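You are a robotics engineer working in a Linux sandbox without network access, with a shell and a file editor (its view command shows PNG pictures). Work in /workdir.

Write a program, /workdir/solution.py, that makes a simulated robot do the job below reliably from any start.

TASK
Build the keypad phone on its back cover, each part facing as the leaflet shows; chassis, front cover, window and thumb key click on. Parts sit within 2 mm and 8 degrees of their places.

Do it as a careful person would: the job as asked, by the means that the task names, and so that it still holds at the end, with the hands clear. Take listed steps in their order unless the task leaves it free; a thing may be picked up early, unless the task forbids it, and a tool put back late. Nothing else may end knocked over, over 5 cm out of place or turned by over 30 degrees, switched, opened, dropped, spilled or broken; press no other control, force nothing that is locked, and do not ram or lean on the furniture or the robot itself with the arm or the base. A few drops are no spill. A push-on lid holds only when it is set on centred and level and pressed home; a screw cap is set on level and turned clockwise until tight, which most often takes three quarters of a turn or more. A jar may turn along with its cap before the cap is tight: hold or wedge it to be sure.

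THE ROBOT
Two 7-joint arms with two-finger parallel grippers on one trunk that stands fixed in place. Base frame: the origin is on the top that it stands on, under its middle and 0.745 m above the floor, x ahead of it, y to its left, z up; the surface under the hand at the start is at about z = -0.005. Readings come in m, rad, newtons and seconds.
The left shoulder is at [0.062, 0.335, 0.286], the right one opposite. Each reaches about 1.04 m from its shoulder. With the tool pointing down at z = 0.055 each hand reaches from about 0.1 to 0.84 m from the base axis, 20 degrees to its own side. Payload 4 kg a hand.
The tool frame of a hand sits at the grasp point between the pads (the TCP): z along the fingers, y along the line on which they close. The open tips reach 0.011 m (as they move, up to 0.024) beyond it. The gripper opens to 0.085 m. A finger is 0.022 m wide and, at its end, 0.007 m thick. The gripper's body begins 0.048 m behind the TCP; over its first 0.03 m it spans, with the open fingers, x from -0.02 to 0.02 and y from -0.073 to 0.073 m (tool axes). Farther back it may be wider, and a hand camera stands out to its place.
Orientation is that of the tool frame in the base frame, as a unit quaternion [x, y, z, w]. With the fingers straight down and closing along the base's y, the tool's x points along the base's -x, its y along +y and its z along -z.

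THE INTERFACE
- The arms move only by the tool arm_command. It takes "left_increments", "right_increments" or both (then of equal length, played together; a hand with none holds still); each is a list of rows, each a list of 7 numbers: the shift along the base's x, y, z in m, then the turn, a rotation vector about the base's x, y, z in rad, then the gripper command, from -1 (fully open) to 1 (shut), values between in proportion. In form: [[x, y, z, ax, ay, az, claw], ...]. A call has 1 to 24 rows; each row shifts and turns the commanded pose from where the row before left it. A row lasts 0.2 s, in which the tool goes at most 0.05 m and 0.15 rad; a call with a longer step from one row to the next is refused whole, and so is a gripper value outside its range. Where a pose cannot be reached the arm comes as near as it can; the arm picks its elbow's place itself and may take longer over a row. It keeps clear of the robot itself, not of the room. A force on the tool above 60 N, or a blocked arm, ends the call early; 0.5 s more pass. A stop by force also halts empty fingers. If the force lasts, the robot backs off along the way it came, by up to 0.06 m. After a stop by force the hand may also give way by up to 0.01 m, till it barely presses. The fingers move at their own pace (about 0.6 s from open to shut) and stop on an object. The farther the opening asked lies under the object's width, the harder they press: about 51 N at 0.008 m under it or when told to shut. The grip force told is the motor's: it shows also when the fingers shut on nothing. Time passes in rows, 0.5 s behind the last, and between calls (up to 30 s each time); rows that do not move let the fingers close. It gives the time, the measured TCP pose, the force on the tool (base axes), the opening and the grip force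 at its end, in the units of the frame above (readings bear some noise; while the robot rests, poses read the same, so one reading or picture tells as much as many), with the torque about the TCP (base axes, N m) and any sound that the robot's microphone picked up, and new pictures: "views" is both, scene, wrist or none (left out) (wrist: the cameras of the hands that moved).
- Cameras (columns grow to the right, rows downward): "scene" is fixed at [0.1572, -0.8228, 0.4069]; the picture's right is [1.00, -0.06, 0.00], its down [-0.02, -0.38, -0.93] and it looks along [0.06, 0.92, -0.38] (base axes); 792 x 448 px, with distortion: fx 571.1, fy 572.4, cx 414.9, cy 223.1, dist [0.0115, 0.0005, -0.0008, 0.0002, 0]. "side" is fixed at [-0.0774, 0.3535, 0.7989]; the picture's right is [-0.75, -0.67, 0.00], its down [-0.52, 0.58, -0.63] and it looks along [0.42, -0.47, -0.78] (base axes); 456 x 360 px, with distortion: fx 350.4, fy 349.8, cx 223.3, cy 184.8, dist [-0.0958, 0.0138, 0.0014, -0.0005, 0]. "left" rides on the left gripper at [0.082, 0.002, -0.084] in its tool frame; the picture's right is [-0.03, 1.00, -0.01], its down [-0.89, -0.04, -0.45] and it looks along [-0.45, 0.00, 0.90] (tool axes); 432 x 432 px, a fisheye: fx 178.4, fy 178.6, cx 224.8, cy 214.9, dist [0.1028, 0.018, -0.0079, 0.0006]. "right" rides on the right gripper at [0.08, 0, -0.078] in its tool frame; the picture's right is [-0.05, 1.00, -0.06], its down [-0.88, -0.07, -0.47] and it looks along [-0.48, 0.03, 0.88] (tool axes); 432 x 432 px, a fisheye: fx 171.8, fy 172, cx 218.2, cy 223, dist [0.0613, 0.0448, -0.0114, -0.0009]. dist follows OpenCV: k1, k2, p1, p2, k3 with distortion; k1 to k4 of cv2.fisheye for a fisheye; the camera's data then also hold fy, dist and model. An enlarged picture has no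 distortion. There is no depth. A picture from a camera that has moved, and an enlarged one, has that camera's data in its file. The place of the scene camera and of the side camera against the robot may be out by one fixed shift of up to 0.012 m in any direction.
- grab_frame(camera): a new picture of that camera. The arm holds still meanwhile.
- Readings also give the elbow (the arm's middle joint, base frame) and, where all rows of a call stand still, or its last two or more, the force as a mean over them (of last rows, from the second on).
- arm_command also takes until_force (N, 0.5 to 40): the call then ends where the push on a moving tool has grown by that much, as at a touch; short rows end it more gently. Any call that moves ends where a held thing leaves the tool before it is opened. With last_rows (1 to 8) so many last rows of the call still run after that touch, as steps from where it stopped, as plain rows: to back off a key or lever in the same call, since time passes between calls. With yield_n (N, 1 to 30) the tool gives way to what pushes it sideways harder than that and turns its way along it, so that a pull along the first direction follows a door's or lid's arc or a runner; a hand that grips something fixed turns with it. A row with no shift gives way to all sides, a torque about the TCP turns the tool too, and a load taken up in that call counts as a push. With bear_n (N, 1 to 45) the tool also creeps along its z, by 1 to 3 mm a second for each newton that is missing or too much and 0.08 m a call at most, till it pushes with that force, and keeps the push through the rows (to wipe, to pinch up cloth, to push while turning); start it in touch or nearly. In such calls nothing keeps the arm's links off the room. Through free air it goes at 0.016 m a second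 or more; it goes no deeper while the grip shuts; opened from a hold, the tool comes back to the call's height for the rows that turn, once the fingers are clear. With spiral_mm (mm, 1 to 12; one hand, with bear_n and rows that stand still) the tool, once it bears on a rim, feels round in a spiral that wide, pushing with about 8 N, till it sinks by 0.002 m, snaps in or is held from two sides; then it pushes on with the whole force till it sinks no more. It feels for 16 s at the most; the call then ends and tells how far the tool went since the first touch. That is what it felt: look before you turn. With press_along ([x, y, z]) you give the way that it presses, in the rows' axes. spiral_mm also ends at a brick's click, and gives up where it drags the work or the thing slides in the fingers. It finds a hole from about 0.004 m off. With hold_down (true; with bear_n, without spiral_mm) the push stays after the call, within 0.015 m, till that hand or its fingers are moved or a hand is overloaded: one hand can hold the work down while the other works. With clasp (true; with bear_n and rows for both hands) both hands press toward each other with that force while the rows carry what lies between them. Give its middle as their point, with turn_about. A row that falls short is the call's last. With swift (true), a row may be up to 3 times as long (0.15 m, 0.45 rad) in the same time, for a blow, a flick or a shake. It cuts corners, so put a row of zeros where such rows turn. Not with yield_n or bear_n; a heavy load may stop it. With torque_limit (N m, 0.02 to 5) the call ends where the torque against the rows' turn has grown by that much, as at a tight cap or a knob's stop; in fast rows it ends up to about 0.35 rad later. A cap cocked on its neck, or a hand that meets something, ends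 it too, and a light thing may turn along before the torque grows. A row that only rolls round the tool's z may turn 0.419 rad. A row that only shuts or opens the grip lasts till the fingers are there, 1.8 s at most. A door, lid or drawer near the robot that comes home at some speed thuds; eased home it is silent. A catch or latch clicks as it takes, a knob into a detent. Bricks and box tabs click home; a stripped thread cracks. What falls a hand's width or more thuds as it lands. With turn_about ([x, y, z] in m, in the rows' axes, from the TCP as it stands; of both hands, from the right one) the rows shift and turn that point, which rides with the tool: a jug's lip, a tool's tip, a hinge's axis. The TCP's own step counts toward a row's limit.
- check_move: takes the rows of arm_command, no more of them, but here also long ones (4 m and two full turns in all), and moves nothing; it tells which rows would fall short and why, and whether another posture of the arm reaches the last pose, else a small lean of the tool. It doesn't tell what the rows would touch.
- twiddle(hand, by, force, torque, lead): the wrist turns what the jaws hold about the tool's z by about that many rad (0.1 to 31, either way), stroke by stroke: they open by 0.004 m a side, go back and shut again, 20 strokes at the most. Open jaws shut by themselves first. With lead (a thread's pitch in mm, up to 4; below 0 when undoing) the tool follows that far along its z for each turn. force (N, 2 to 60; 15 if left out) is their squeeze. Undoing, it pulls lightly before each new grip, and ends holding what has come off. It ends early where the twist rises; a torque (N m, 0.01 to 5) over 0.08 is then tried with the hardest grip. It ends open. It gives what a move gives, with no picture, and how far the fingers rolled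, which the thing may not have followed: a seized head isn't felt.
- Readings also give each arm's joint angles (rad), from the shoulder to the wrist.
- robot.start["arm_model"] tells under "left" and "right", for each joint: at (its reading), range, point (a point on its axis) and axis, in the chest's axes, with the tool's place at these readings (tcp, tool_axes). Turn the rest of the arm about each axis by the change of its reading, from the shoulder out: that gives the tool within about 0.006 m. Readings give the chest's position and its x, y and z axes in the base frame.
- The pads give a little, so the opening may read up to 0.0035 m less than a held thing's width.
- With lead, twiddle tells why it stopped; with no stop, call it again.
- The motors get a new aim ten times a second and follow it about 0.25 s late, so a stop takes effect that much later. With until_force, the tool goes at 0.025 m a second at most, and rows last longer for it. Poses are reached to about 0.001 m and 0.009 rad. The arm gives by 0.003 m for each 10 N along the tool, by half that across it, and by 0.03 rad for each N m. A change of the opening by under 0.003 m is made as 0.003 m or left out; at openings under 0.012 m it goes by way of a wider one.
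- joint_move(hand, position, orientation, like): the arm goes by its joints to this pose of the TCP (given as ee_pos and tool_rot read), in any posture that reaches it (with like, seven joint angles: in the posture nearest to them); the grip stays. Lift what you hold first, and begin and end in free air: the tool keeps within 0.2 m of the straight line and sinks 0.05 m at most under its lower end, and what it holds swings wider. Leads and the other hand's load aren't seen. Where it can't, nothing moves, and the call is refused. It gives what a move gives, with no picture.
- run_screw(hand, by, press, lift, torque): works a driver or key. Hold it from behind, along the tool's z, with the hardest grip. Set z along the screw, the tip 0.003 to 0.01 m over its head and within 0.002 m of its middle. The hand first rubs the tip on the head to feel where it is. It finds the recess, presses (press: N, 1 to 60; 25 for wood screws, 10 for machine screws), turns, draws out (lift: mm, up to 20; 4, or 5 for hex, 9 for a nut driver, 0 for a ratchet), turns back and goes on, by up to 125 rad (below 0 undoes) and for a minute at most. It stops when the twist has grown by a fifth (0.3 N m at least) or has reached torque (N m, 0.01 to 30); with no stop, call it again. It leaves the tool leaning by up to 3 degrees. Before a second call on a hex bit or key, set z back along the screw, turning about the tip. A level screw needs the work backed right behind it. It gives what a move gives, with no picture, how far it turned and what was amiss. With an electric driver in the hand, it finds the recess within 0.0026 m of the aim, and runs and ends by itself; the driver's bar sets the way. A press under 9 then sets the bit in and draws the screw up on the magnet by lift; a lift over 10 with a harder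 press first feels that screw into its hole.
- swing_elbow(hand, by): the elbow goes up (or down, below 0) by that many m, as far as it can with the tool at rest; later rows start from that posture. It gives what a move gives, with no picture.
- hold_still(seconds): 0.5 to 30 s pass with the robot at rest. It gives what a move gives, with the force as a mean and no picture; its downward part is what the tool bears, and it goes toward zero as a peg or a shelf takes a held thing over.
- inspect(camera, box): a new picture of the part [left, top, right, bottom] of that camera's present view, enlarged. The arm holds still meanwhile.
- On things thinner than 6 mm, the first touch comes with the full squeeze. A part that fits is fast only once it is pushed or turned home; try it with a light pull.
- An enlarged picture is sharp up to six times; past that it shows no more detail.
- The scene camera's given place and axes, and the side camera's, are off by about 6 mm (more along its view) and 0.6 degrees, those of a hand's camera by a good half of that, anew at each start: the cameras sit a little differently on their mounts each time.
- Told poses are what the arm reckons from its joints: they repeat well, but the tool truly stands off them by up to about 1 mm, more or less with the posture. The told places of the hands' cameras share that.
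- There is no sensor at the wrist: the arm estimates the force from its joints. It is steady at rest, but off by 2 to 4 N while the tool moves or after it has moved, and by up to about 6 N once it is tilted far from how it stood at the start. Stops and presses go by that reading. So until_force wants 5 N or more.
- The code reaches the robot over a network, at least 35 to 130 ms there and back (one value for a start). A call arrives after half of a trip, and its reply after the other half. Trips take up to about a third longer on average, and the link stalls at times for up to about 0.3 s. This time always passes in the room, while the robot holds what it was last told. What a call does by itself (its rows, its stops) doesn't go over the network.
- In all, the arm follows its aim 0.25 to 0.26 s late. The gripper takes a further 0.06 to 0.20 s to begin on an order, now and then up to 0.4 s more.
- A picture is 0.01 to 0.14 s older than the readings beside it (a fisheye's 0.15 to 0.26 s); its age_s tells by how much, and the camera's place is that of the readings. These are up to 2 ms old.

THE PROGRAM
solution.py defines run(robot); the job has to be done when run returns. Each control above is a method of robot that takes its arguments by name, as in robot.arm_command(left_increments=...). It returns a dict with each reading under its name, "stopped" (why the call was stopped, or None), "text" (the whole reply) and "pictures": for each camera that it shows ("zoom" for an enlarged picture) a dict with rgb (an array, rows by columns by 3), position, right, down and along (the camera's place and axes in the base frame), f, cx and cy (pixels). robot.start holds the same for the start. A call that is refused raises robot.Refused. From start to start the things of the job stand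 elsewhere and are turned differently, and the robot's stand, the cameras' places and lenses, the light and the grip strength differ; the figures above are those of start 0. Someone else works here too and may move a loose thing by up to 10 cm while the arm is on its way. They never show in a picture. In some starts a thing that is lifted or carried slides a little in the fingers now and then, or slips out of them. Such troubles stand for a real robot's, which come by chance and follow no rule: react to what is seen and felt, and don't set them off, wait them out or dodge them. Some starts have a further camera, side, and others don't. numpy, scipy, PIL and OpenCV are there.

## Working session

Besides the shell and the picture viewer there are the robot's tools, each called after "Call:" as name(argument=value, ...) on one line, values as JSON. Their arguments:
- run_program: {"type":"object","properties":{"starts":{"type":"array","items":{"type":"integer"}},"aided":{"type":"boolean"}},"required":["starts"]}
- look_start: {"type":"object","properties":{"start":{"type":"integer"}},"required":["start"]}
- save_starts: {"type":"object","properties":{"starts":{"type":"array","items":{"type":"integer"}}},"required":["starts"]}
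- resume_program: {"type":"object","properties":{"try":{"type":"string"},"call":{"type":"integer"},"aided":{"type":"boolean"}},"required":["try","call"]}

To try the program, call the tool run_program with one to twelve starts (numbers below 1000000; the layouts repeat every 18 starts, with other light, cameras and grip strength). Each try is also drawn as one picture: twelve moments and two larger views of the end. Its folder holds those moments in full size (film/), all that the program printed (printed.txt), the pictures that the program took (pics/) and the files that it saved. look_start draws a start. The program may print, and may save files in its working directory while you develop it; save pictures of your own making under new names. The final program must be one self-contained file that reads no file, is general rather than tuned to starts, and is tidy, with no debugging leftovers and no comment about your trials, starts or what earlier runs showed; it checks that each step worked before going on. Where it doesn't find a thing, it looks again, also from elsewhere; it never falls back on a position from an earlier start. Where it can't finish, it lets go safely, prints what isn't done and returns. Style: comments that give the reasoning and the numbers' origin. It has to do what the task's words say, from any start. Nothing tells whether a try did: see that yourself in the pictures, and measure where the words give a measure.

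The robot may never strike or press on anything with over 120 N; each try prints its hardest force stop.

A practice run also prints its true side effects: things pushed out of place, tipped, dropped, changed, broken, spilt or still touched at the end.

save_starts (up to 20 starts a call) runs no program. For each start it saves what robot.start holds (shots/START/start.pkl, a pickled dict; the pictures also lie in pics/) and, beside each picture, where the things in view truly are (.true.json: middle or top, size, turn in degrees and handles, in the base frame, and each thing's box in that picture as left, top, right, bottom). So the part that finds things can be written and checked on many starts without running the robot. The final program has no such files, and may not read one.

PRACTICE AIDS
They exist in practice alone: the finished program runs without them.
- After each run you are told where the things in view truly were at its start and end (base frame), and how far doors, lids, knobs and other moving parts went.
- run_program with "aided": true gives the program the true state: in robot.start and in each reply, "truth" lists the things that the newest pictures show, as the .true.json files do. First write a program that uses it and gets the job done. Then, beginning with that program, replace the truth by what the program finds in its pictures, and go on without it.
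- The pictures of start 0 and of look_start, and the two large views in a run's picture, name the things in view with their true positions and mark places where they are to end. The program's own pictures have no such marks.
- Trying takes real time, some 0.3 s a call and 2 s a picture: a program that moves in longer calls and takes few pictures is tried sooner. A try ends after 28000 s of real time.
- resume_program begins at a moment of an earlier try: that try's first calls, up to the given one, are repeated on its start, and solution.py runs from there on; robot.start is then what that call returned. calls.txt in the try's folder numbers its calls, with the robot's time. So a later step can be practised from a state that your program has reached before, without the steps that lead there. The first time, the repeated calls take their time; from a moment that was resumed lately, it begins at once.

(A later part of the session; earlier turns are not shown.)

```bash
cd /workdir && cat dev/src/70_build.py
```

```text
# ------------------------------------------------------------------ building

SQUEEZE = 3.0      # mm under a part's width: about 30 N
HOVER = 9.0        # mm over the seat: clear of the tallest guides, the chassis's pins
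TRIES = 10         # for each part; setting it aside or turning it over takes one


class Builder(Bench):
    """Takes the parts one by one in the leaflet's order and fits them."""

    def __init__(self, robot):
        super().__init__(robot)
        self.held = None            # (name, grasp) while a part is in the fingers
        self.bad_grasps = []        # tool poses at which the present part was not got

    def seat(self, name):
        return self.phone @ shift(*self.scale * np.array(PARTS[name].seat))

    def seat_tools(self, name, hold, start, arm=None):
        """(cost, tool pose) for each way round that puts a held part in its seat, the best first."""
        # Across the phone, a finger does not fit between the buzzer and the earpiece.
        seat = self.seat(name) @ turn(z=np.pi / 2 * (name == "buzzer"))
        tools = [seat @ turn(z=spin) @ inv(hold) for spin in (0, np.pi)[:1 + (PARTS[name].period < 360)]]
        # A part that only looks symmetric is best turned no more than it has to be.
        care = 1.0 if 0 < PARTS[name].period < 360 else 0.05
        return sorted(((self.awkwardness(tool, arm) + care * abs(wrap(yaw(tool) - yaw(start))), tool) for tool in tools),
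                      key=lambda option: option[0])

    def options(self, name, pose, arm, relief=None):
        """The grasps of a part, the best first, with the costs of reaching and of what is in the fingers' way."""
        found = []
        for grasp in grasps(name, self.shapes[name], pose, self.scale):
            tool, cost = grasp.tool, grasp.cost + self.awkwardness(grasp.tool, arm)
            if grasp.purpose == "seat":
                cost += self.seat_tools(name, grasp.hold, tool, arm)[0][0]
            if relief:
                points = apply(tool, finger_points(grasp.width, grasp.room))
                clash = np.maximum(relief(points) - points[:, 2] - 0.2, 0)
                lift = clash.max() if clash.max() <= grasp.spare else 0
                tool = shift(z=lift) @ tool
                cost += 0.7 * lift + 2 * min(clash.max() - lift, 4) + 10 * np.mean(clash > lift + 0.5)
            cost += sum(3 for bad in self.bad_grasps
                        if norm(bad[:3, 3] - tool[:3, 3]) < 3 and abs(bad[:3, 1] @ tool[:3, 1]) > 0.9)
            found.append(grasp._replace(cost=cost, tool=tool, hold=inv(tool) @ grasp.tool @ grasp.hold))
        return sorted(found, key=lambda grasp: grasp.cost)

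    def choose_arm(self, name, pose):
        return min(self.arms, key=lambda arm: self.options(name, pose, arm)[0].cost
                   + 0.8 * (arm is not self.arm) + 8 * self.refusals[arm])

    def carry_height(self, name, tool, hold):
        """The tool's height at which a held part and the fingers pass 8 mm over everything on the bench."""
        shape = self.shapes[name]
        tops = [self.floor + max(self.built.height, 22), *(apply(pose, other.points)[:, 2].max() for other, pose in self.loose(name))]
        return max(tops) + 8 + tool[2, 3] - apply(tool @ hold, shape.points)[:, 2].min()

    def holding(self):
        """The pads give 0.5 mm on a part; without one the fingers close on to their aim."""
        return self.held is not None and abs(self.arm.gap - self.held[1].width) < 1.6

    def pick(self, name, pose, views):
        arm, shape = self.arm, self.shapes[name]
        options = self.options(name, pose, arm, self.relief(name, pose, views))
        away = shift(*20 * resting(shape, pose)[0][:3, 2])
        refused = []
        for grasp in options:
            if grasp.cost > options[0].cost + 7 * (1 + self.refusals[arm]) or len(refused) > 20:
                raise self.no_way("grip it")
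            arm.opening = grasp.width + 2 * grasp.room
            if all(norm(rotvec(inv(tool) @ grasp.tool)) > 0.1 for tool in refused):
                if self.travel(away @ grasp.tool, then=[grasp.tool]):
                    break
                refused.append(grasp.tool)
        else:
            raise self.no_way("grip it")
        note(" grasp %.1f" % grasp.cost, grasp.purpose, "room", grasp.room, "hold", grasp.hold[:3, 3], "yaw,lean", np.degrees([yaw(grasp.tool), np.pi - tilt(grasp.tool)]))  #DEV

        arm.servo(away @ grasp.tool, 0.9)
        view = arm.zoom(ring(apply(pose, shape.middle), shape.radius + 8))
        seen, share = fit([view], shape, pose, [1, 1, 0.1, 0.003, 0.003, 0.03])
        note("  there %.2f" % share, six(inv(pose) @ seen), tag(name, [view], seen))  #DEV
        if share < 0.3 or norm(seen[:3, 3] - pose[:3, 3]) > 2.5:
            raise Trouble("it has been moved")
        try:
            arm.follow(grasp.tool, pace=4, until_force=14)
            arm.move(arm.aim, rest=1)
            if arm.pose[2, 3] - grasp.tool[2, 3] > 1.8:
                raise Trouble("the fingers stand on something")
            arm.servo(grasp.tool, 0.55)
            # The closing fingers centre the part and square it.
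            hold = shift(*(inv(arm.pose) @ grasp.tool)[:3, 3] * (1, 0, 1)) @ grasp.hold
            self.held = name, grasp._replace(hold=hold)
            arm.set_opening(grasp.width - SQUEEZE)
            note("  grip %.1f of %.1f" % (arm.gap, grasp.width), six(inv(grasp.tool) @ arm.pose), arm.force)  #DEV
            if not self.holding():
                raise Trouble(f"the fingers closed to {arm.gap:.1f} mm instead of {grasp.width:.1f}")
        except Trouble:
            self.held = None
            self.bad_grasps.append(grasp.tool)
            self.misses.append(pose[:3, 3])
            arm.set_opening(grasp.width + 2 * grasp.room)
            raise
        arm.follow(shift(*away[:3, 3] / 3) @ arm.aim, pace=4)
        arm.rise(self.carry_height(name, arm.aim, hold), pace=8)

    def lower(self, goal, lag):
        """Straight down until the tool stays `lag` mm behind its aim (2.3 N a mm), then ease off.

        Returns how far over the goal it stopped. It aims little deeper than the goal, in case the part is gone.
        """
        arm = self.arm
        top, start = arm.aim, arm.pose[2, 3]
        for depth in np.round(start - goal[2, 3]) + np.arange(-3, lag + 3, 2):
            arm.follow(shift(z=-depth) @ top, pace=2, rest=1)
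            behind = depth - (start - arm.pose[2, 3])
            if behind >= lag or not self.holding():
                break
        high = arm.pose[2, 3] - goal[2, 3]
        note("  lower", arm.pose[:3, 3] - goal[:3, 3], "behind %.1f" % behind, arm.force, "gap %.1f" % arm.gap)  #DEV
        arm.follow(shift(z=max(0, np.round(behind - 1))) @ arm.aim, pace=2, rest=1)
        return high

    def let_go(self):
        """Open by 2 mm a side, which is what the seats leave, and draw the fingers back."""
        arm, (name, grasp) = self.arm, self.held
        self.guesses[name] = [(1.0, arm.pose @ grasp.hold)]
        self.misses, self.bad_grasps, self.held = [], [], None
        arm.set_opening(grasp.width + 4)
        arm.follow(shift(z=8) @ arm.aim @ shift(z=-8), pace=4)

    def set_aside(self):
        """Lay the held part on a free spot of the mat: level and the right way round, or tipped toward its underside."""
        arm, (name, grasp) = self.arm, self.held
        shape = self.shapes[name]
        if grasp.purpose == "turn":
            # At 57 degrees the hand still clears the mat, and a box on its side is well past its tipping point.
            attitude, need = self.axes @ DOWN @ turn(y=1.0), 50
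        else:
            frame, _ = resting(shape, DOWN @ grasp.hold)
            attitude, need = inv(frame) @ DOWN, shape.radius + 16
            top = (attitude @ grasp.hold)[:3, 2]
            attitude = (self.phone if abs(top[2]) > 0.5 else self.axes @ turn(z=np.pi - np.arctan2(top[1], top[0]))) @ attitude
        spots, room = self.free_spots[:, :2], self.free_spots[:, 2]
        for other, pose in self.loose(but=name):
            room = np.minimum(room, outside(other.body, apply(inv(pose), np.c_[spots, 0 * room + pose[2, 3]])))
        costs = np.maximum(need - room, 0) + 0.01 * norm(spots - self.phone[:2, 3]) + 0.005 * norm(spots - arm.aim[:2, 3])
        options = []
        for spin in np.radians(range(-150, 181, 30)):
            tool = placed(turn(z=spin) @ attitude, (0, 0, 0))
            lowest = min(apply(tool @ grasp.hold, shape.points)[:, 2].min(), apply(tool, finger_points(grasp.width, 2))[:, 2].min())
            tool = shift(*-apply(tool @ grasp.hold, shape.middle)[:2], self.phone[2, 3] - lowest) @ tool
            for k in np.argsort(costs)[:30]:
                goal = shift(*spots[k]) @ tool
                options.append((costs[k] + self.awkwardness(goal) + 0.5 * abs(spin), goal))
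        refused = []
        for _, goal in sorted(options, key=lambda option: option[0]):
            if any(norm(tool[:3, 3] - goal[:3, 3]) < 60 and abs(wrap(yaw(tool) - yaw(goal))) < 0.1 for tool in refused):
                continue
            if self.travel(shift(z=HOVER) @ goal, self.carry_height(name, arm.aim, grasp.hold), then=[goal]):
                note(" aside", goal[:3, 3], np.degrees(yaw(goal)), arm.joints)  #DEV
                self.lower(goal, 1.5)
                return self.let_go()
            refused.append(goal)
        raise Trouble("there is no way to a free spot")

    def look_in_hand(self):
        """Measure how the part sits in the fingers; tells whether it has slid."""
        arm, (name, grasp) = self.arm, self.held
        shape = self.shapes[name]
        if not self.holding():
            raise Trouble("it has slipped out")
        view = arm.zoom(ring(apply(arm.pose @ grasp.hold, shape.middle), shape.radius + 6))
        score, hold, slid = held_pose(view, shape, grasp.hold, [(self.built, self.phone)])
        tag(name, [view], view.tool @ hold)  #DEV
        if score > 0.25:
            self.held = name, grasp._replace(hold=hold)
        # One picture does not tell how deep a small part has slid.
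        if score <= 0.25 or slid and shape.small:
            raise Trouble("it has slid in the fingers")
        return slid

    def place(self):
        """Carry the held part over its seat, measure both from there, and set it in."""
        arm, (name, grasp) = self.arm, self.held
        height = self.carry_height(name, arm.aim, grasp.hold)
        if not any(self.travel(placed(tool, [*tool[:2, 3], max(height, tool[2, 3] + HOVER)]), height, then=[tool])
                   for _, tool in self.seat_tools(name, grasp.hold, arm.aim)):
            self.refusals[arm] += 1
            raise Trouble(f"the {arm.side} arm finds no way to the seat")
        self.look_in_hand()
        # The phone has play in its stops, and one camera place for part and phone cancels the arm's errors.
        view = arm.zoom(ring(apply(self.phone, (0, 0, 10)), 65))
        hidden = [(self.shapes[name], view.tool @ self.held[1].hold)]
        phone, share = fit([view], self.built, self.phone, [0.6, 0.6, 0.1, 0.002, 0.002, 0.01], hidden, 2)
        note("  phone %.2f" % share, six(inv(self.phone) @ phone), tag(tuple(self.seated), [view], phone))  #DEV
        if share > 0.2:
            self.phones[arm] = phone
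        for _ in range(3):
            tools = [tool for _, tool in self.seat_tools(name, self.held[1].hold, arm.aim)]
            goal = min(tools, key=lambda tool: norm(rotvec(inv(arm.aim) @ tool)))
            arm.move(shift(z=HOVER) @ goal, pace=8)
            arm.servo(shift(z=HOVER) @ goal, (0.5, 0.5, 1.2))
            if not self.look_in_hand():
                break
        arm.snapped = False
        self.lower(goal, 3.5)      # 8 N take it down the seat's lead-in
        self.let_go()

    def press(self, name, force):
        """Push on a part with shut fingers, in steps of 7 N, until it clicks or bears `force`."""
        arm = self.arm
        arm.rise(self.floor + 65)
        arm.opening = 0.0
        spot = self.seat(name) @ shift(*self.scale * np.array(PARTS[name].press) + tip_reach(0) * UP)
        tools = sorted((spot @ turn(z=spin) @ DOWN for spin in np.pi / 2 * np.array([1, -1])), key=self.awkwardness)
        if not any(self.travel(shift(z=6) @ tool, then=[tool]) for tool in tools):
            raise self.no_way("press it")
        top, idle, aim = arm.aim, arm.force, shift(z=-4) @ arm.aim
        try:
            for _ in range(12):
                push = arm.force - idle
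                if arm.snapped or norm(push) > force - 2:
                    break
                # The arm sags sideways as it presses; 0.15 mm for each newton takes that out.
                aim = shift(*0.15 * push[:2], -np.clip((force - norm(push)) / 2.3, 1, 3)) @ aim
                arm.follow(aim, pace=2, rest=1)
            note("  press", arm.pose[:3, 3] - spot[:3, 3], arm.force - idle, arm.snapped)  #DEV
        finally:
            arm.follow(top, shift(z=10) @ top, pace=6)

    def offsets(self, names):
        """Look at the phone: how far each of these parts is from its seat, as (sideways, up), or None if not seen."""
        views = self.look_at(apply(self.phone, (0, 0, 10)), 66 * self.scale)
        on_phone = list(dict.fromkeys(self.seated + names))
        phone, share = fit(views, assembly(on_phone, self.scale), self.phone, [1, 1, 0.2, 0.002, 0.002, 0.015])
        note("  look phone %.2f" % share, six(inv(self.phone) @ phone), tag(tuple(on_phone), views, phone))  #DEV
        if share > 0.2:
            self.phones[self.arm] = placed(turn(z=heading(phone)), [*phone[:2, 3], self.phone[2, 3]])
        found = {}
        for name in names:
            shape, seat = self.shapes[name], phone @ inv(self.phone) @ self.seat(name)
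            rest = [(assembly([other for other in on_phone if other != name], self.scale), phone)]
            lean = min(0.03, 0.7 / shape.radius)
            score, pose = judge(views, shape, seat, [1, 1, 1, lean, lean, 0.05 * (not shape.round) + 0.001], rest)
            moves = apply(pose, shape.points) - apply(seat, shape.points)
            found[name] = (norm(moves[:, :2]).max(), moves[:, 2].max()) if score > 0.2 else None
            note("   off", name, "%.2f" % score, six(inv(seat) @ pose), np.array(found[name] or 0))  #DEV
        return found

    def secure(self, name):
        """See that a part just set in is home, pressing it if need be, and that its neighbours still are."""
        arm, clicks = self.arm, PARTS[name].clicks
        since_click = list(itertools.takewhile(lambda other: not PARTS[other].clicks, self.seated[:0:-1]))
        neighbours = [] if clicks else [other for other in since_click if other != "board"]
        for pressed in (False, True):
            found = self.offsets([name, *neighbours])
            # A seat's lead-in is 1.1 mm wide and its lips are at least 1.8 mm high.
            home = {other: offset is not None and offset[0] < 1.5 and offset[1] < 1.5 for other, offset in found.items()}
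            if clicks and arm.snapped or home[name] and (pressed or not clicks):
                break
            if pressed or found[name] is None or found[name][0] > 2.2:
                raise Trouble("it is not in its seat")
            self.press(name, 52 if clicks else 10)      # a click takes up to 42 N, and the arm stops at 60
        self.seated.append(name)
        for other in neighbours:
            if not home[other]:
                print(f"{other}: it has left its seat")
                self.guesses[other] = [(1.0, self.seat(other))]
                self.seated.remove(other)
        self.built = assembly(self.seated, self.scale)
        self.misses, self.bad_grasps, self.refusals = [], [], Counter()

    def fit_part(self, name):
        note("==", name)  #DEV
        self.pick(name, *self.find(name, self.choose_arm))
        if self.held[1].purpose == "seat":
            self.place()
            self.secure(name)
        else:
            self.set_aside()

    def free_hand(self):
        """After trouble: lay a part that is still held on the mat, or note where it fell."""
        if self.holding():
            try:
                return self.set_aside()
            except (Trouble, self.robot.Refused) as trouble:
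                print(f"while setting it aside: {trouble}")
        if self.holding():      # no better place is left than straight below
            with contextlib.suppress(Trouble):
                self.arm.follow(shift(z=self.floor + 20 - self.arm.aim[2, 3]) @ self.arm.aim, pace=3, until_force=8)
            self.let_go()
        elif self.held:
            name, grasp = self.held
            self.guesses[name] = [(1.0, self.arm.pose @ grasp.hold)]
            self.misses, self.bad_grasps, self.held = [], [], None

    def attempt(self, label, step, *arguments):
        """Run a step; if it goes wrong, say why and get the hand free. Tells whether it went through."""
        try:
            step(*arguments)
            return True
        except (Trouble, self.robot.Refused) as trouble:
            print(f"{label}: {trouble}")
            note("TROUBLE", label, trouble)  #DEV
            with contextlib.suppress(Trouble, self.robot.Refused):
                self.free_hand()
            return False

    def prepare(self, arm):
        self.use(arm)
        if not self.guesses:
            self.find_cover()

    def build(self):
        for arm in self.arms * 2:      # twice, as one arm may be in the other's way at first
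            self.attempt("parking", arm.park)
        # Both cameras are calibrated while the back cover is still bare.
        for arm in self.arms * 3:
            if arm not in self.phones or not self.guesses:
                self.attempt("back cover", self.prepare, arm)
        tries = Counter()
        while self.guesses and self.missing() and tries[self.missing()[0]] < TRIES:
            name = self.missing()[0]
            tries[name] += 1
            self.attempt(name, self.fit_part, name)


def run(robot):
    builder = Builder(robot)
    try:
        builder.build()
    finally:
        dump(builder)  #DEV
        if builder.arm:
            builder.attempt("letting go", builder.free_hand)
            builder.attempt("parking", builder.arm.park)
    print("Not fitted: " + ", ".join(builder.missing()) if builder.missing() else "The phone is built.")
```

```bash
cd /workdir && cat dev/src/20_view.py dev/src/30_fit.py dev/src/35_spot.py
```

```text
# ------------------------------------------------------------------ pictures

class View:
    """A picture with its lens and the camera's pose (x right, y down, z along)."""

    def __init__(self, picture, arm=None):
        self.rgb = np.asarray(picture["rgb"], np.uint8)
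        self.focal = np.array([picture["f"], picture.get("fy", picture["f"])], float)
        self.centre = np.array([picture["cx"], picture["cy"]], float)
        self.fisheye = np.array(picture["dist"]) if picture.get("model") == "fisheye" else None
        axes = np.stack([picture["right"], picture["down"], picture["along"]], axis=1)
        self.told = shift(*1000 * np.array(picture["position"]))
        self.told[:3, :3] = Rotation.from_matrix(axes).as_matrix()
        self.pose = self.told
        if arm:
            self.pose = self.told @ arm.camera_fix
            # The camera's axes are told with one more digit than the tool's.
            self.tool = self.told @ inv(arm.mount)
            self.gap = arm.gap

    def pixels(self, local):
        """Where points given in the camera's axes fall in the picture."""
        side, depth = local[..., :2], local[..., 2:]
        if self.fisheye is None:
            return side / np.maximum(depth, 1e-3) * self.focal + self.centre
        angle = np.arctan2(norm(side)[..., None], depth)
        angle = angle * np.polyval([*self.fisheye[::-1], 1], np.minimum(angle, 1.5) ** 2)
        return unit(side) * angle * self.focal + self.centre

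    def project(self, points):
        return self.pixels(apply(inv(self.pose), points))

    def rays(self, pixels):
        """Lines of sight of an enlarged picture's pixels, in the base axes."""
        side = (pixels - self.centre) / self.focal
        return unit(np.concatenate([side, np.ones_like(side[..., :1])], axis=-1)) @ self.pose[:3, :3].T

    def covers(self, pixels, margin=0):
        size = np.array(self.rgb.shape[1::-1])
        return np.all((pixels >= margin) & (pixels <= size - 1 - margin), axis=-1)


# ------------------------------------------------------------------ fitting shapes to pictures

def sample(image, pixels):
    """The image's values at pixel positions; the leading axes are kept."""
    if not pixels.size:
        return np.zeros(pixels.shape[:-1] + image.shape[2:], image.dtype)
    flat = np.asarray(pixels, np.float32).reshape(len(pixels), -1, 2)
    values = cv2.remap(image, flat, None, cv2.INTER_LINEAR, borderMode=cv2.BORDER_REPLICATE)
    return values.reshape(pixels.shape[:-1] + image.shape[2:])


class Edges:
    """The edges of a posed shape that one picture should show."""

    def __init__(self, view, shape, pose, others=()):
        self.view, self.middle = view, apply(pose, shape.middle)
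        eye = view.pose[:3, 3]
        sight = apply(inv(pose), eye) - shape.points
        pixels = view.project(apply(pose, shape.points))
        facing = (shape.caps * sight[:, 2] >= 0) | ((sight * shape.normals).sum(1) > 0)
        keep = facing & view.covers(pixels, 4)
        points, pixels = shape.points[keep], pixels[keep]
        along = unit(view.project(apply(pose, points + 0.1 * shape.tangents[keep])) - pixels)
        across = along[:, ::-1] * (1, -1)
        self.zoom = view.focal[0] / max(apply(inv(view.pose), self.middle)[2], 30)      # px per mm

        # A ray 0.25 mm to either side tells what lies there and whether something is in front.
        things = [(shape, pose), *others]
        before, after = (cast(things, eye, view.rays(pixels + k * self.zoom * across)) for k in (-0.25, 0.25))
        nearest = np.minimum(before.depth, after.depth) - norm(apply(pose, points) - eye)
        step = paint(after) - paint(before)
        keep = (np.abs(nearest) < 1.5) & (norm(step) > 1) & (before.material != UNSEEN) & (after.material != UNSEEN)
        self.points, self.pixels, self.across = points[keep], pixels[keep], across[keep]
        self.step = unit(step[keep])
        self.materials = before.material[keep], after.material[keep]
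        # A crease between faces of one colour shows only by shading, and an edge
        # at a side face lies in shadow or mirrors the mat: both count for less.
        sided = np.where(before.depth < after.depth, before.upright, after.upright) & (
            np.abs(np.minimum(before.depth, 1e4) - np.minimum(after.depth, 1e4)) > 1.5)
        self.trust = np.where(before.material == after.material, 0.4, np.where(sided, 0.5, 1.0))[keep]

    def sweep(self, radius):
        """How well the edges meet the picture's at each shift up to `radius` mm, as a function of the shift in pixels."""
        shrink = min(1.0, 2.5 / self.zoom)      # 0.4 mm a pixel forgives a slightly wrong shape
        image = cv2.resize(self.view.rgb, None, fx=shrink, fy=shrink, interpolation=cv2.INTER_AREA)
        image = cv2.GaussianBlur(image.astype(np.float32), (0, 0), 1.0)
        reach = int(radius * self.zoom * shrink) + 1
        slopes = np.concatenate([cv2.Sobel(image, -1, *order) / 8 for order in ((1, 0), (0, 1))], axis=2)
        slopes /= (norm(slopes) + 0.04 * (image.mean(2) + 30))[..., None]
        slopes = np.pad(slopes, ((reach, reach + 2), (reach, reach + 2), (0, 0)))
        votes = np.zeros((2 * reach + 1,) * 2, np.float32)
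        spots = np.round((self.pixels + 0.5) * shrink - 0.5).astype(int)
        for (u, v), across, step, trust in zip(spots, self.across, self.step, self.trust):
            votes += slopes[v:v + 2 * reach + 1, u:u + 2 * reach + 1] @ np.outer(across, trust * step).astype(np.float32).ravel()
        return lambda moved: sample(votes / max(self.trust.sum(), 1), moved * shrink + reach)

    def search(self, radius):
        """Find the four likeliest steps in the picture within `radius` mm across each edge point."""
        reach = int(radius * self.zoom) + 6
        offsets = np.arange(-reach, reach + 1.0)
        lines = self.pixels[:, None] + offsets[:, None] * self.across[:, None]
        along = (self.across[:, ::-1] * (1, -1))[:, None]
        image = self.view.rgb.astype(np.float32)
        profile = sum(sample(image, lines + k * along) for k in (-1.5, -0.5, 0.5, 1.5)) / 4
        slope = cv2.filter2D(profile, -1, np.array([[-0.1, -0.4, -0.5, 0, 0.5, 0.4, 0.1]]), borderType=cv2.BORDER_REPLICATE)
        size = norm(slope)
        contrast = size / (profile.mean(2) + 30)
        agreement = np.clip((unit(slope) * self.step[:, None]).sum(2) + 0.3, 0, 1)
        weight = contrast ** 2 / (contrast ** 2 + 0.15 ** 2) * (0.3 + 0.7 * agreement)
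        left, middle, right = size[:, :-2], size[:, 1:-1], size[:, 2:]
        weight = weight[:, 1:-1] * ((middle >= left) & (middle > right))
        offsets = offsets[1:-1] + 0.5 * (left - right) / np.minimum(left + right - 2 * middle, -1e-6)
        best = np.argsort(-weight, axis=1)[:, :4]
        self.offsets, self.weights = (np.take_along_axis(a, best, 1) for a in (offsets, weight))
        self.offsets = np.clip(self.offsets, -reach, reach)
        return self

    def travel(self, local):
        """How many pixels each edge point moves across itself when the shape stands at `local`."""
        return ((self.view.pixels(apply(local, self.points)) - self.pixels) * self.across).sum(1)


def settle(edges, place, start, spread, firmness, blur, seeds):
    """Move the parameters until the edges lie on steps in the pictures.

    place(x) gives each shape's pose in its camera. Every point is drawn softly to its
    candidate steps while the range shrinks from `blur` mm to about a pixel; several
    seeds, scattered by `spread`, guard against settling on a neighbouring edge.
    `firmness` is one over the standard deviation that each parameter has about zero.
    Returns the parameters and, for each set of edges, the share that found a step.
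    """
    def travel(x):
        return np.concatenate([e.travel(local) for e, local in zip(edges, place(x))])

    base = travel(start)
    rates = np.stack([travel(start + 1e-4 * axis) - base for axis in np.eye(len(start))], axis=1) / 1e-4
    offsets = np.concatenate([e.offsets for e in edges]) - base[:, None]
    weights, trust = np.concatenate([e.weights for e in edges]), np.concatenate([e.trust for e in edges])
    zoom = np.concatenate([np.full(len(e.points), e.zoom) for e in edges])
    moves = np.random.default_rng(0).normal(size=(seeds, len(start))) * spread
    moves[0] = 0
    for width in np.geomspace(blur, 0.1, 9):
        width = np.hypot(width * zoom, 0.6)[:, None]
        misses = offsets - (moves @ rates.T)[..., None]
        pulls = weights * np.exp(-0.5 * (misses / width) ** 2)
        # Neighbouring points share their errors, so about ten of them count as one.
        share = trust / (pulls.sum(2) + 0.15) / (10 * width[:, 0] ** 2)
        stiffness = (rates.T * (share * pulls.sum(2))[:, None]) @ rates + np.diag(firmness ** 2)
        push = (share * (pulls * misses).sum(2)) @ rates - (start + moves) * firmness ** 2
        moves = moves + np.linalg.solve(stiffness, push[..., None])[..., 0]
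    found = pulls.max(2) * trust
    best = np.argmax(found.sum(1) - (((start + moves) * firmness) ** 2).sum(1))
    ends = np.cumsum([len(e.points) for e in edges])[:-1]
    return start + moves[best], [f.sum() / e.trust.sum() for f, e in zip(np.split(found[best], ends), edges)]


def fit(views, shape, pose, leeway, others=(), radius=2.5, axes=np.eye(4)):
    """The pose near `pose` at which the shape's edges fit the pictures, and the share that fit.

    leeway: how far the pose may be off, as six standard deviations along and about
    the given axes, about the shape's middle.
    """
    middle = placed(axes, apply(pose, shape.middle))

    def posed(x):
        return middle @ nudge(x) @ inv(middle) @ pose

    # The arm misjudges its own place a little differently in each posture (0.15 mm between near ones).
    extra = 3 * (len(views) - 1)
    firmness = 1 / np.r_[leeway, [0.15] * extra]
    spread = np.r_[np.minimum(leeway, [radius / 2.5] * 3 + [radius / 2.5 / shape.radius] * 3), [0] * extra]

    def place(x):
        drifts = np.vstack([np.zeros(3), x[6:].reshape(-1, 3)])
        return [inv(view.pose) @ shift(*drift) @ posed(x) for view, drift in zip(views, drifts - drifts.mean(0))]

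    x = np.zeros(6 + extra)
    for reach, blur, seeds in ((radius, radius / 4, 16), (1.2, 0.3, 1), (0.6, 0.15, 1)):
        edges = [Edges(view, shape, posed(x), [*others, *hand_things(view)]) for view in views]
        if min(len(e.points) for e in edges) < 12:
            return pose, 0.0
        x, shares = settle([e.search(reach) for e in edges], place, x, spread, firmness, blur, seeds)
    return posed(x), float(np.mean(shares))


def best_shift(edges, reach, axes=np.eye(4)):
    """The shift, up to `reach` mm along each of the axes, at which edges meet their pictures best; also how well."""
    steps = [np.linspace(-r, r, 2 * int(min(2 * r, 28)) + 1) for r in reach]
    shifts = np.stack(np.meshgrid(*steps), axis=-1) @ axes[:3, :3].T
    votes = np.mean([e.sweep(norm(reach))(e.view.project(e.middle + shifts) - e.view.project(e.middle))
                     for e in edges], axis=0)
    return shifts.reshape(-1, 3)[votes.argmax()], votes.max()


def align(views, shape, pose, reach, others=(), axes=np.eye(4)):
    edges = [Edges(view, shape, pose, [*others, *hand_things(view)]) for view in views]
    moved, vote = best_shift(edges, reach, axes)
    return shift(*moved) @ pose, vote


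# ------------------------------------------------------------------ spotting parts

def overhead(views, low, high, z, pitch):
    """Join pictures taken from one place into a single one that looks straight down.

    It shows the rectangle low..high of the plane at height z, at `pitch` mm a pixel.
    What the hand hides or no picture holds is black and marked as not `seen`.
    """
    eye = views[0].pose[:3, 3]
    columns, rows = np.round((np.asarray(high) - low) / pitch).astype(int)
    view = View({"rgb": np.zeros((rows, columns, 3)), "f": (eye[2] - z) / pitch, "position": eye / 1000,
                 "cx": (eye[0] - low[0]) / pitch, "cy": (high[1] - eye[1]) / pitch,
                 "right": (1, 0, 0), "down": (0, -1, 0), "along": (0, 0, -1)})
    view.tool, view.gap, view.pitch = views[0].tool, views[0].gap, pitch
    view.spots = np.stack(np.broadcast_arrays(
        low[0] + pitch * np.arange(columns), high[1] - pitch * np.arange(rows)[:, None], z), axis=-1)
    view.seen = np.zeros((rows, columns), bool)
    for source in views:
        pixels = source.project(view.spots)
        inside = source.covers(pixels, 1)
        smooth = cv2.GaussianBlur(source.rgb, (0, 0), 0.35 * source.focal[0] / view.focal[0])
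        view.rgb[inside] = sample(smooth, pixels)[inside]
        view.seen |= inside
    coarse = view.spots[::4, ::4]
    free = np.isinf(cast(hand_things(view), eye, unit(coarse - eye).reshape(-1, 3)).depth)
    view.seen &= np.kron(free.reshape(coarse.shape[:2]), np.ones((4, 4), bool))[:rows, :columns]
    view.rgb[~view.seen] = 0
    return view


def tone(rgb):
    """Log brightness and two log colour ratios, each in units of its usual scatter."""
    mix = np.array([[1 / 3, 1 / 3, 1 / 3], [1, -1, 0], [0.5, 0.5, -1]]).T / (0.25, 0.1, 0.15)
    return np.log(np.asarray(rgb, np.float32) + 10) @ mix.astype(np.float32)


def resemblance(tones, material):
    """From 0 to 1. The lamp's sheen pales plastic and brightens metal."""
    colour = PALETTE[material]
    looks = [np.hypot(colour, sheen * colour.max()) for sheen in (0, 0.25, 0.5)] + GLARE.get(MATERIALS[material], [])
    return 1 / (1 + np.min([((tones - tone(look)) ** 2).sum(-1) for look in looks], axis=0) / 6)


def stencils(materials, band):
    """For each material in a map of materials: +1 spread over it, -1 over a band round it, by its weight."""
    masks = {m: (materials == m).astype(np.float32) for m in np.unique(materials)
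             if MATERIALS[m] not in ("ground", "clear", "unseen")}
    total = sum(np.sqrt(mask.sum()) for mask in masks.values())
    for material, mask in masks.items():
        around = cv2.dilate(mask, cv2.getStructuringElement(cv2.MORPH_ELLIPSE, (2 * band + 1,) * 2)) - mask
        yield material, (mask / mask.sum() - around / around.sum()) * np.sqrt(mask.sum()) / total


def spot(view, shape, lying, period, count):
    """The poses, with their scores, at which a part matches an overhead picture best.

    lying: the turn that lays it on a face; period: the yaw in degrees after which it looks the same.
    """
    step = max(1, int(round(min(shape.radius / 12, 2) / view.pitch)))
    pitch = step * view.pitch
    tones = tone(cv2.GaussianBlur(view.rgb, (0, 0), 0.3 * step)[::step, ::step])
    seen = view.seen[::step, ::step].astype(np.uint8)
    lying = lying @ shift(*-shape.middle)
    lying = shift(z=-np.percentile(apply(lying, shape.points)[:, 2], 75)) @ lying
    # The pattern is drawn three times finer than the picture, then turned and averaged down.
    half = int(shape.radius / pitch) + 4
    xs, ys = np.meshgrid(*[np.arange(-3 * half - 1, 3 * half + 2) * pitch / 3] * 2)
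    origins = np.stack([xs, -ys, 50 + 0 * xs], axis=-1).reshape(-1, 3)
    top = cast([(shape, lying)], origins, np.tile((0.0, 0, -1), (len(origins), 1))).material.reshape(xs.shape)
    yaws = np.arange(0, period or 1, 7.5)
    scores = np.zeros((len(yaws), *seen.shape), np.float32)
    for material, stencil in stencils(top, 6):
        alike = resemblance(tones, material) * seen
        for score, yaw in zip(scores, yaws):
            turned = cv2.warpAffine(stencil, cv2.getRotationMatrix2D((3 * half + 1,) * 2, yaw, 1), xs.shape)
            score += cv2.filter2D(alike, -1, 9 * cv2.resize(turned, (2 * half + 1,) * 2, interpolation=cv2.INTER_AREA))
    best, found = scores.max(0) * cv2.erode(seen, np.ones((int(20 / pitch),) * 2)), []
    for _ in range(count):
        row, column = np.unravel_index(best.argmax(), best.shape)
        if best[row, column] <= 0:
            break
        yaw = np.radians(yaws[scores[:, row, column].argmax()])
        found.append((best[row, column], shift(*view.spots[row * step, column * step]) @ turn(z=yaw) @ lying))
        cv2.circle(best, (int(column), int(row)), int(shape.body.w / 2 / pitch) + 1, 0, -1)
    return found


def likeness(view, shape, pose, others=()):
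    """From 0 to 1: how far the picture shows the shape's colours where its top faces should be."""
    pixels = view.project(apply(pose, shape.points))
    pixels = np.stack(np.meshgrid(*np.linspace(pixels.min(0), pixels.max(0), 60).T), axis=-1).reshape(-1, 2)
    hits = cast([(shape, pose), *others, *hand_things(view)], view.pose[:3, 3], view.rays(pixels))
    colours = sample(view.rgb, pixels)
    shown = view.covers(pixels) & (hits.face >= 0) & (hits.face < 99) & (hits.upright == (abs(pose[2, 2]) < 0.5))
    masks = {m: shown & (hits.material == m) for m in np.unique(hits.material[shown]) if MATERIALS[m] != "clear"}
    if not masks:
        return 0.0
    alike = [resemblance(tone(np.median(colours[mask], axis=0)), material) for material, mask in masks.items()]
    return float(np.exp(np.average(np.log(alike), weights=[mask.sum() ** 0.25 for mask in masks.values()])))


def ways_to_lie(name):
    """(turn, period) for each face that a part may rest on: only the two small boxes stay up on their sides."""
    ways = [(np.eye(4), PARTS[name].period)]
    if name in ("camera", "earpiece"):
        ways += [(turn(x=np.pi / 2), 360), (turn(x=np.pi), PARTS[name].period)]
    if name == "earpiece":
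        ways += [(turn(y=np.pi / 2), 180)]
    return ways


def search(view, name, shape, count):
    """Likely poses of a part in an overhead picture, as (score, pose), judged by pattern, edges and colours."""
    found = []
    for k, (lying, period) in enumerate(ways_to_lie(name)):
        for score, pose in spot(view, shape, lying, period, count if k == 0 else 3):
            pose, share = fit([view], shape, pose, [2, 2, 5, 0.03, 0.03, 0.08], radius=3)
            # The plain other faces are easily mistaken, and seldom up.
            found.append((np.sqrt(score * share * likeness(view, shape, pose)) * (0.7 if k else 1), pose))
    return found


def judge(views, shape, pose, leeway, others=(), radius=2.5):
    """Fit a pose and rate it by edges and colours: (score, pose). Glare may spoil the colours of one picture."""
    pose, share = fit(views, shape, pose, leeway, others, radius)
    return share * max(likeness(view, shape, pose, others) for view in views), pose


def best_of(scored):
    return max(scored, key=lambda item: item[0], default=(0.0, None))


def pin_down(views, name, shape, point, radius):
    """The score and exact pose of a part within `radius` of a point, from close pictures."""
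    leeway = [2, 2, 2, 0.1, 0.1, 0.08]
    guesses = []
    for view in views:
        flat = overhead([view], point[:2] - radius, point[:2] + radius, point[2] + shape.height / 2, 0.5)
        guesses += [pose for way in ways_to_lie(name) for _, pose in spot(flat, shape, *way, 2)]
    fits = [judge(views, shape, align(views, shape, guess, (6, 6, 14))[0], leeway) for guess in guesses]
    # A plain underside has fewer edges to miss, so it has to win clearly.
    score, pose = max(fits, key=lambda item: item[0] * (0.75 if item[1][2, 2] < -0.5 else 1), default=(0.0, None))
    if pose is None:
        return score, pose
    middle = shift(*apply(pose, shape.middle))

    def level(pose):
        up = pose[:3, np.argmax(np.abs(pose[2, :3]))]
        axis = np.cross(up * np.sign(up[2]), (0, 0, 1))
        return middle @ turn(*unit(axis) * np.arcsin(norm(axis))) @ inv(middle) @ pose

    def best_turn(pose, leeway):
        """Parts that are nearly square or nearly symmetric also match a quarter or half turn off."""
        turns = [pose @ turn(z=np.radians(angle)) for angle in range(0, PARTS[name].period or 1, 90)]
        return best_of(judge(views, shape, align(views, shape, turned, (4, 4, 8))[0], leeway) for turned in turns)

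    flat_score, flat = best_turn(level(pose), [2, 2, 2, 0.003, 0.003, 0.08])
    if flat_score < max(0.5, 0.93 * score):
        # It may have slipped half off its block: try slopes of 14 and 28 degrees all round.
        slopes = [middle @ turn(*axis) @ inv(middle) @ flat for angle in (0.25, 0.5) for axis in ring(0, angle)]
        slopes = sorted((align(views, shape, slope, (4, 4, 6)) for slope in slopes), key=lambda item: -item[1])
        score, pose = best_of([(score, pose), *(judge(views, shape, slope, leeway) for slope, _ in slopes[:4])])
        score, pose = best_of([(score, pose), best_turn(pose, leeway)])
    return (flat_score, flat) if flat_score >= 0.9 * score else (score, pose)


def mismatch(views, shape, pose):
    """How far the hues on all of a shape's faces are from those in the pictures."""
    misses = []
    for view in views:
        pixels = view.project(apply(pose, shape.points))
        pixels = np.stack(np.meshgrid(*np.linspace(pixels.min(0), pixels.max(0), 60).T), axis=-1).reshape(-1, 2)
        hits = cast([(shape, pose)], view.pose[:3, 3], view.rays(pixels))
        miss = norm((tone(sample(view.rgb, pixels)) - tone(PALETTE[hits.material]))[:, 1:])
        misses.extend(miss[hits.face >= 0])
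    return np.mean(misses)


def held_pose(view, shape, hold, others):
    """Where a part sits in the fingers now: (score, pose in the tool frame, whether it has slid).

    The pads leave it free only to shift along their faces and to swing about the closing line.
    The hand shades it, so only edges count here, not colours.
    """
    pose = view.tool @ hold
    still, score = fit([view], shape, pose, [0.3, 0.3, 0.2, 0.004, 0.008, 0.004], others, 1.2, view.tool)
    middle = placed(view.tool, apply(pose, shape.middle))
    swung = [middle @ turn(y=angle) @ inv(middle) @ pose for angle in np.linspace(-0.3, 0.3, 7)]
    swung = sorted((align([view], shape, guess, (8, 0, 4), others, view.tool) for guess in swung), key=lambda item: -item[1])
    slid_score, slid = best_of(fit([view], shape, guess, [1, 0.3, 1, 0.004, 0.05, 0.004], others, 2, view.tool)[::-1]
                               for guess, _ in swung[:3])
    moved = norm(view.project(apply(slid, shape.points)) - view.project(apply(still, shape.points))).max()
    moved *= norm(middle[:3, 3] - view.pose[:3, 3]) / view.focal[0]
    note("  held %.2f" % score, six(inv(middle) @ still @ inv(pose) @ middle), "slid %.2f %.1f" % (slid_score, moved), six(inv(middle) @ slid @ inv(pose) @ middle))  #DEV
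    if slid_score > 1.2 * score and moved > 0.6:
        return slid_score, inv(view.tool) @ slid, True
    return score, inv(view.tool) @ still, False


def mat_like(rgb, mat):
    """Where colours have the hue of the mat, which shadows deepen a little; blocks and table are grey."""
    hue = tone(mat)[1:]
    return norm(tone(rgb)[..., 1:] - 1.15 * hue) < 0.65 * norm(hue)
```

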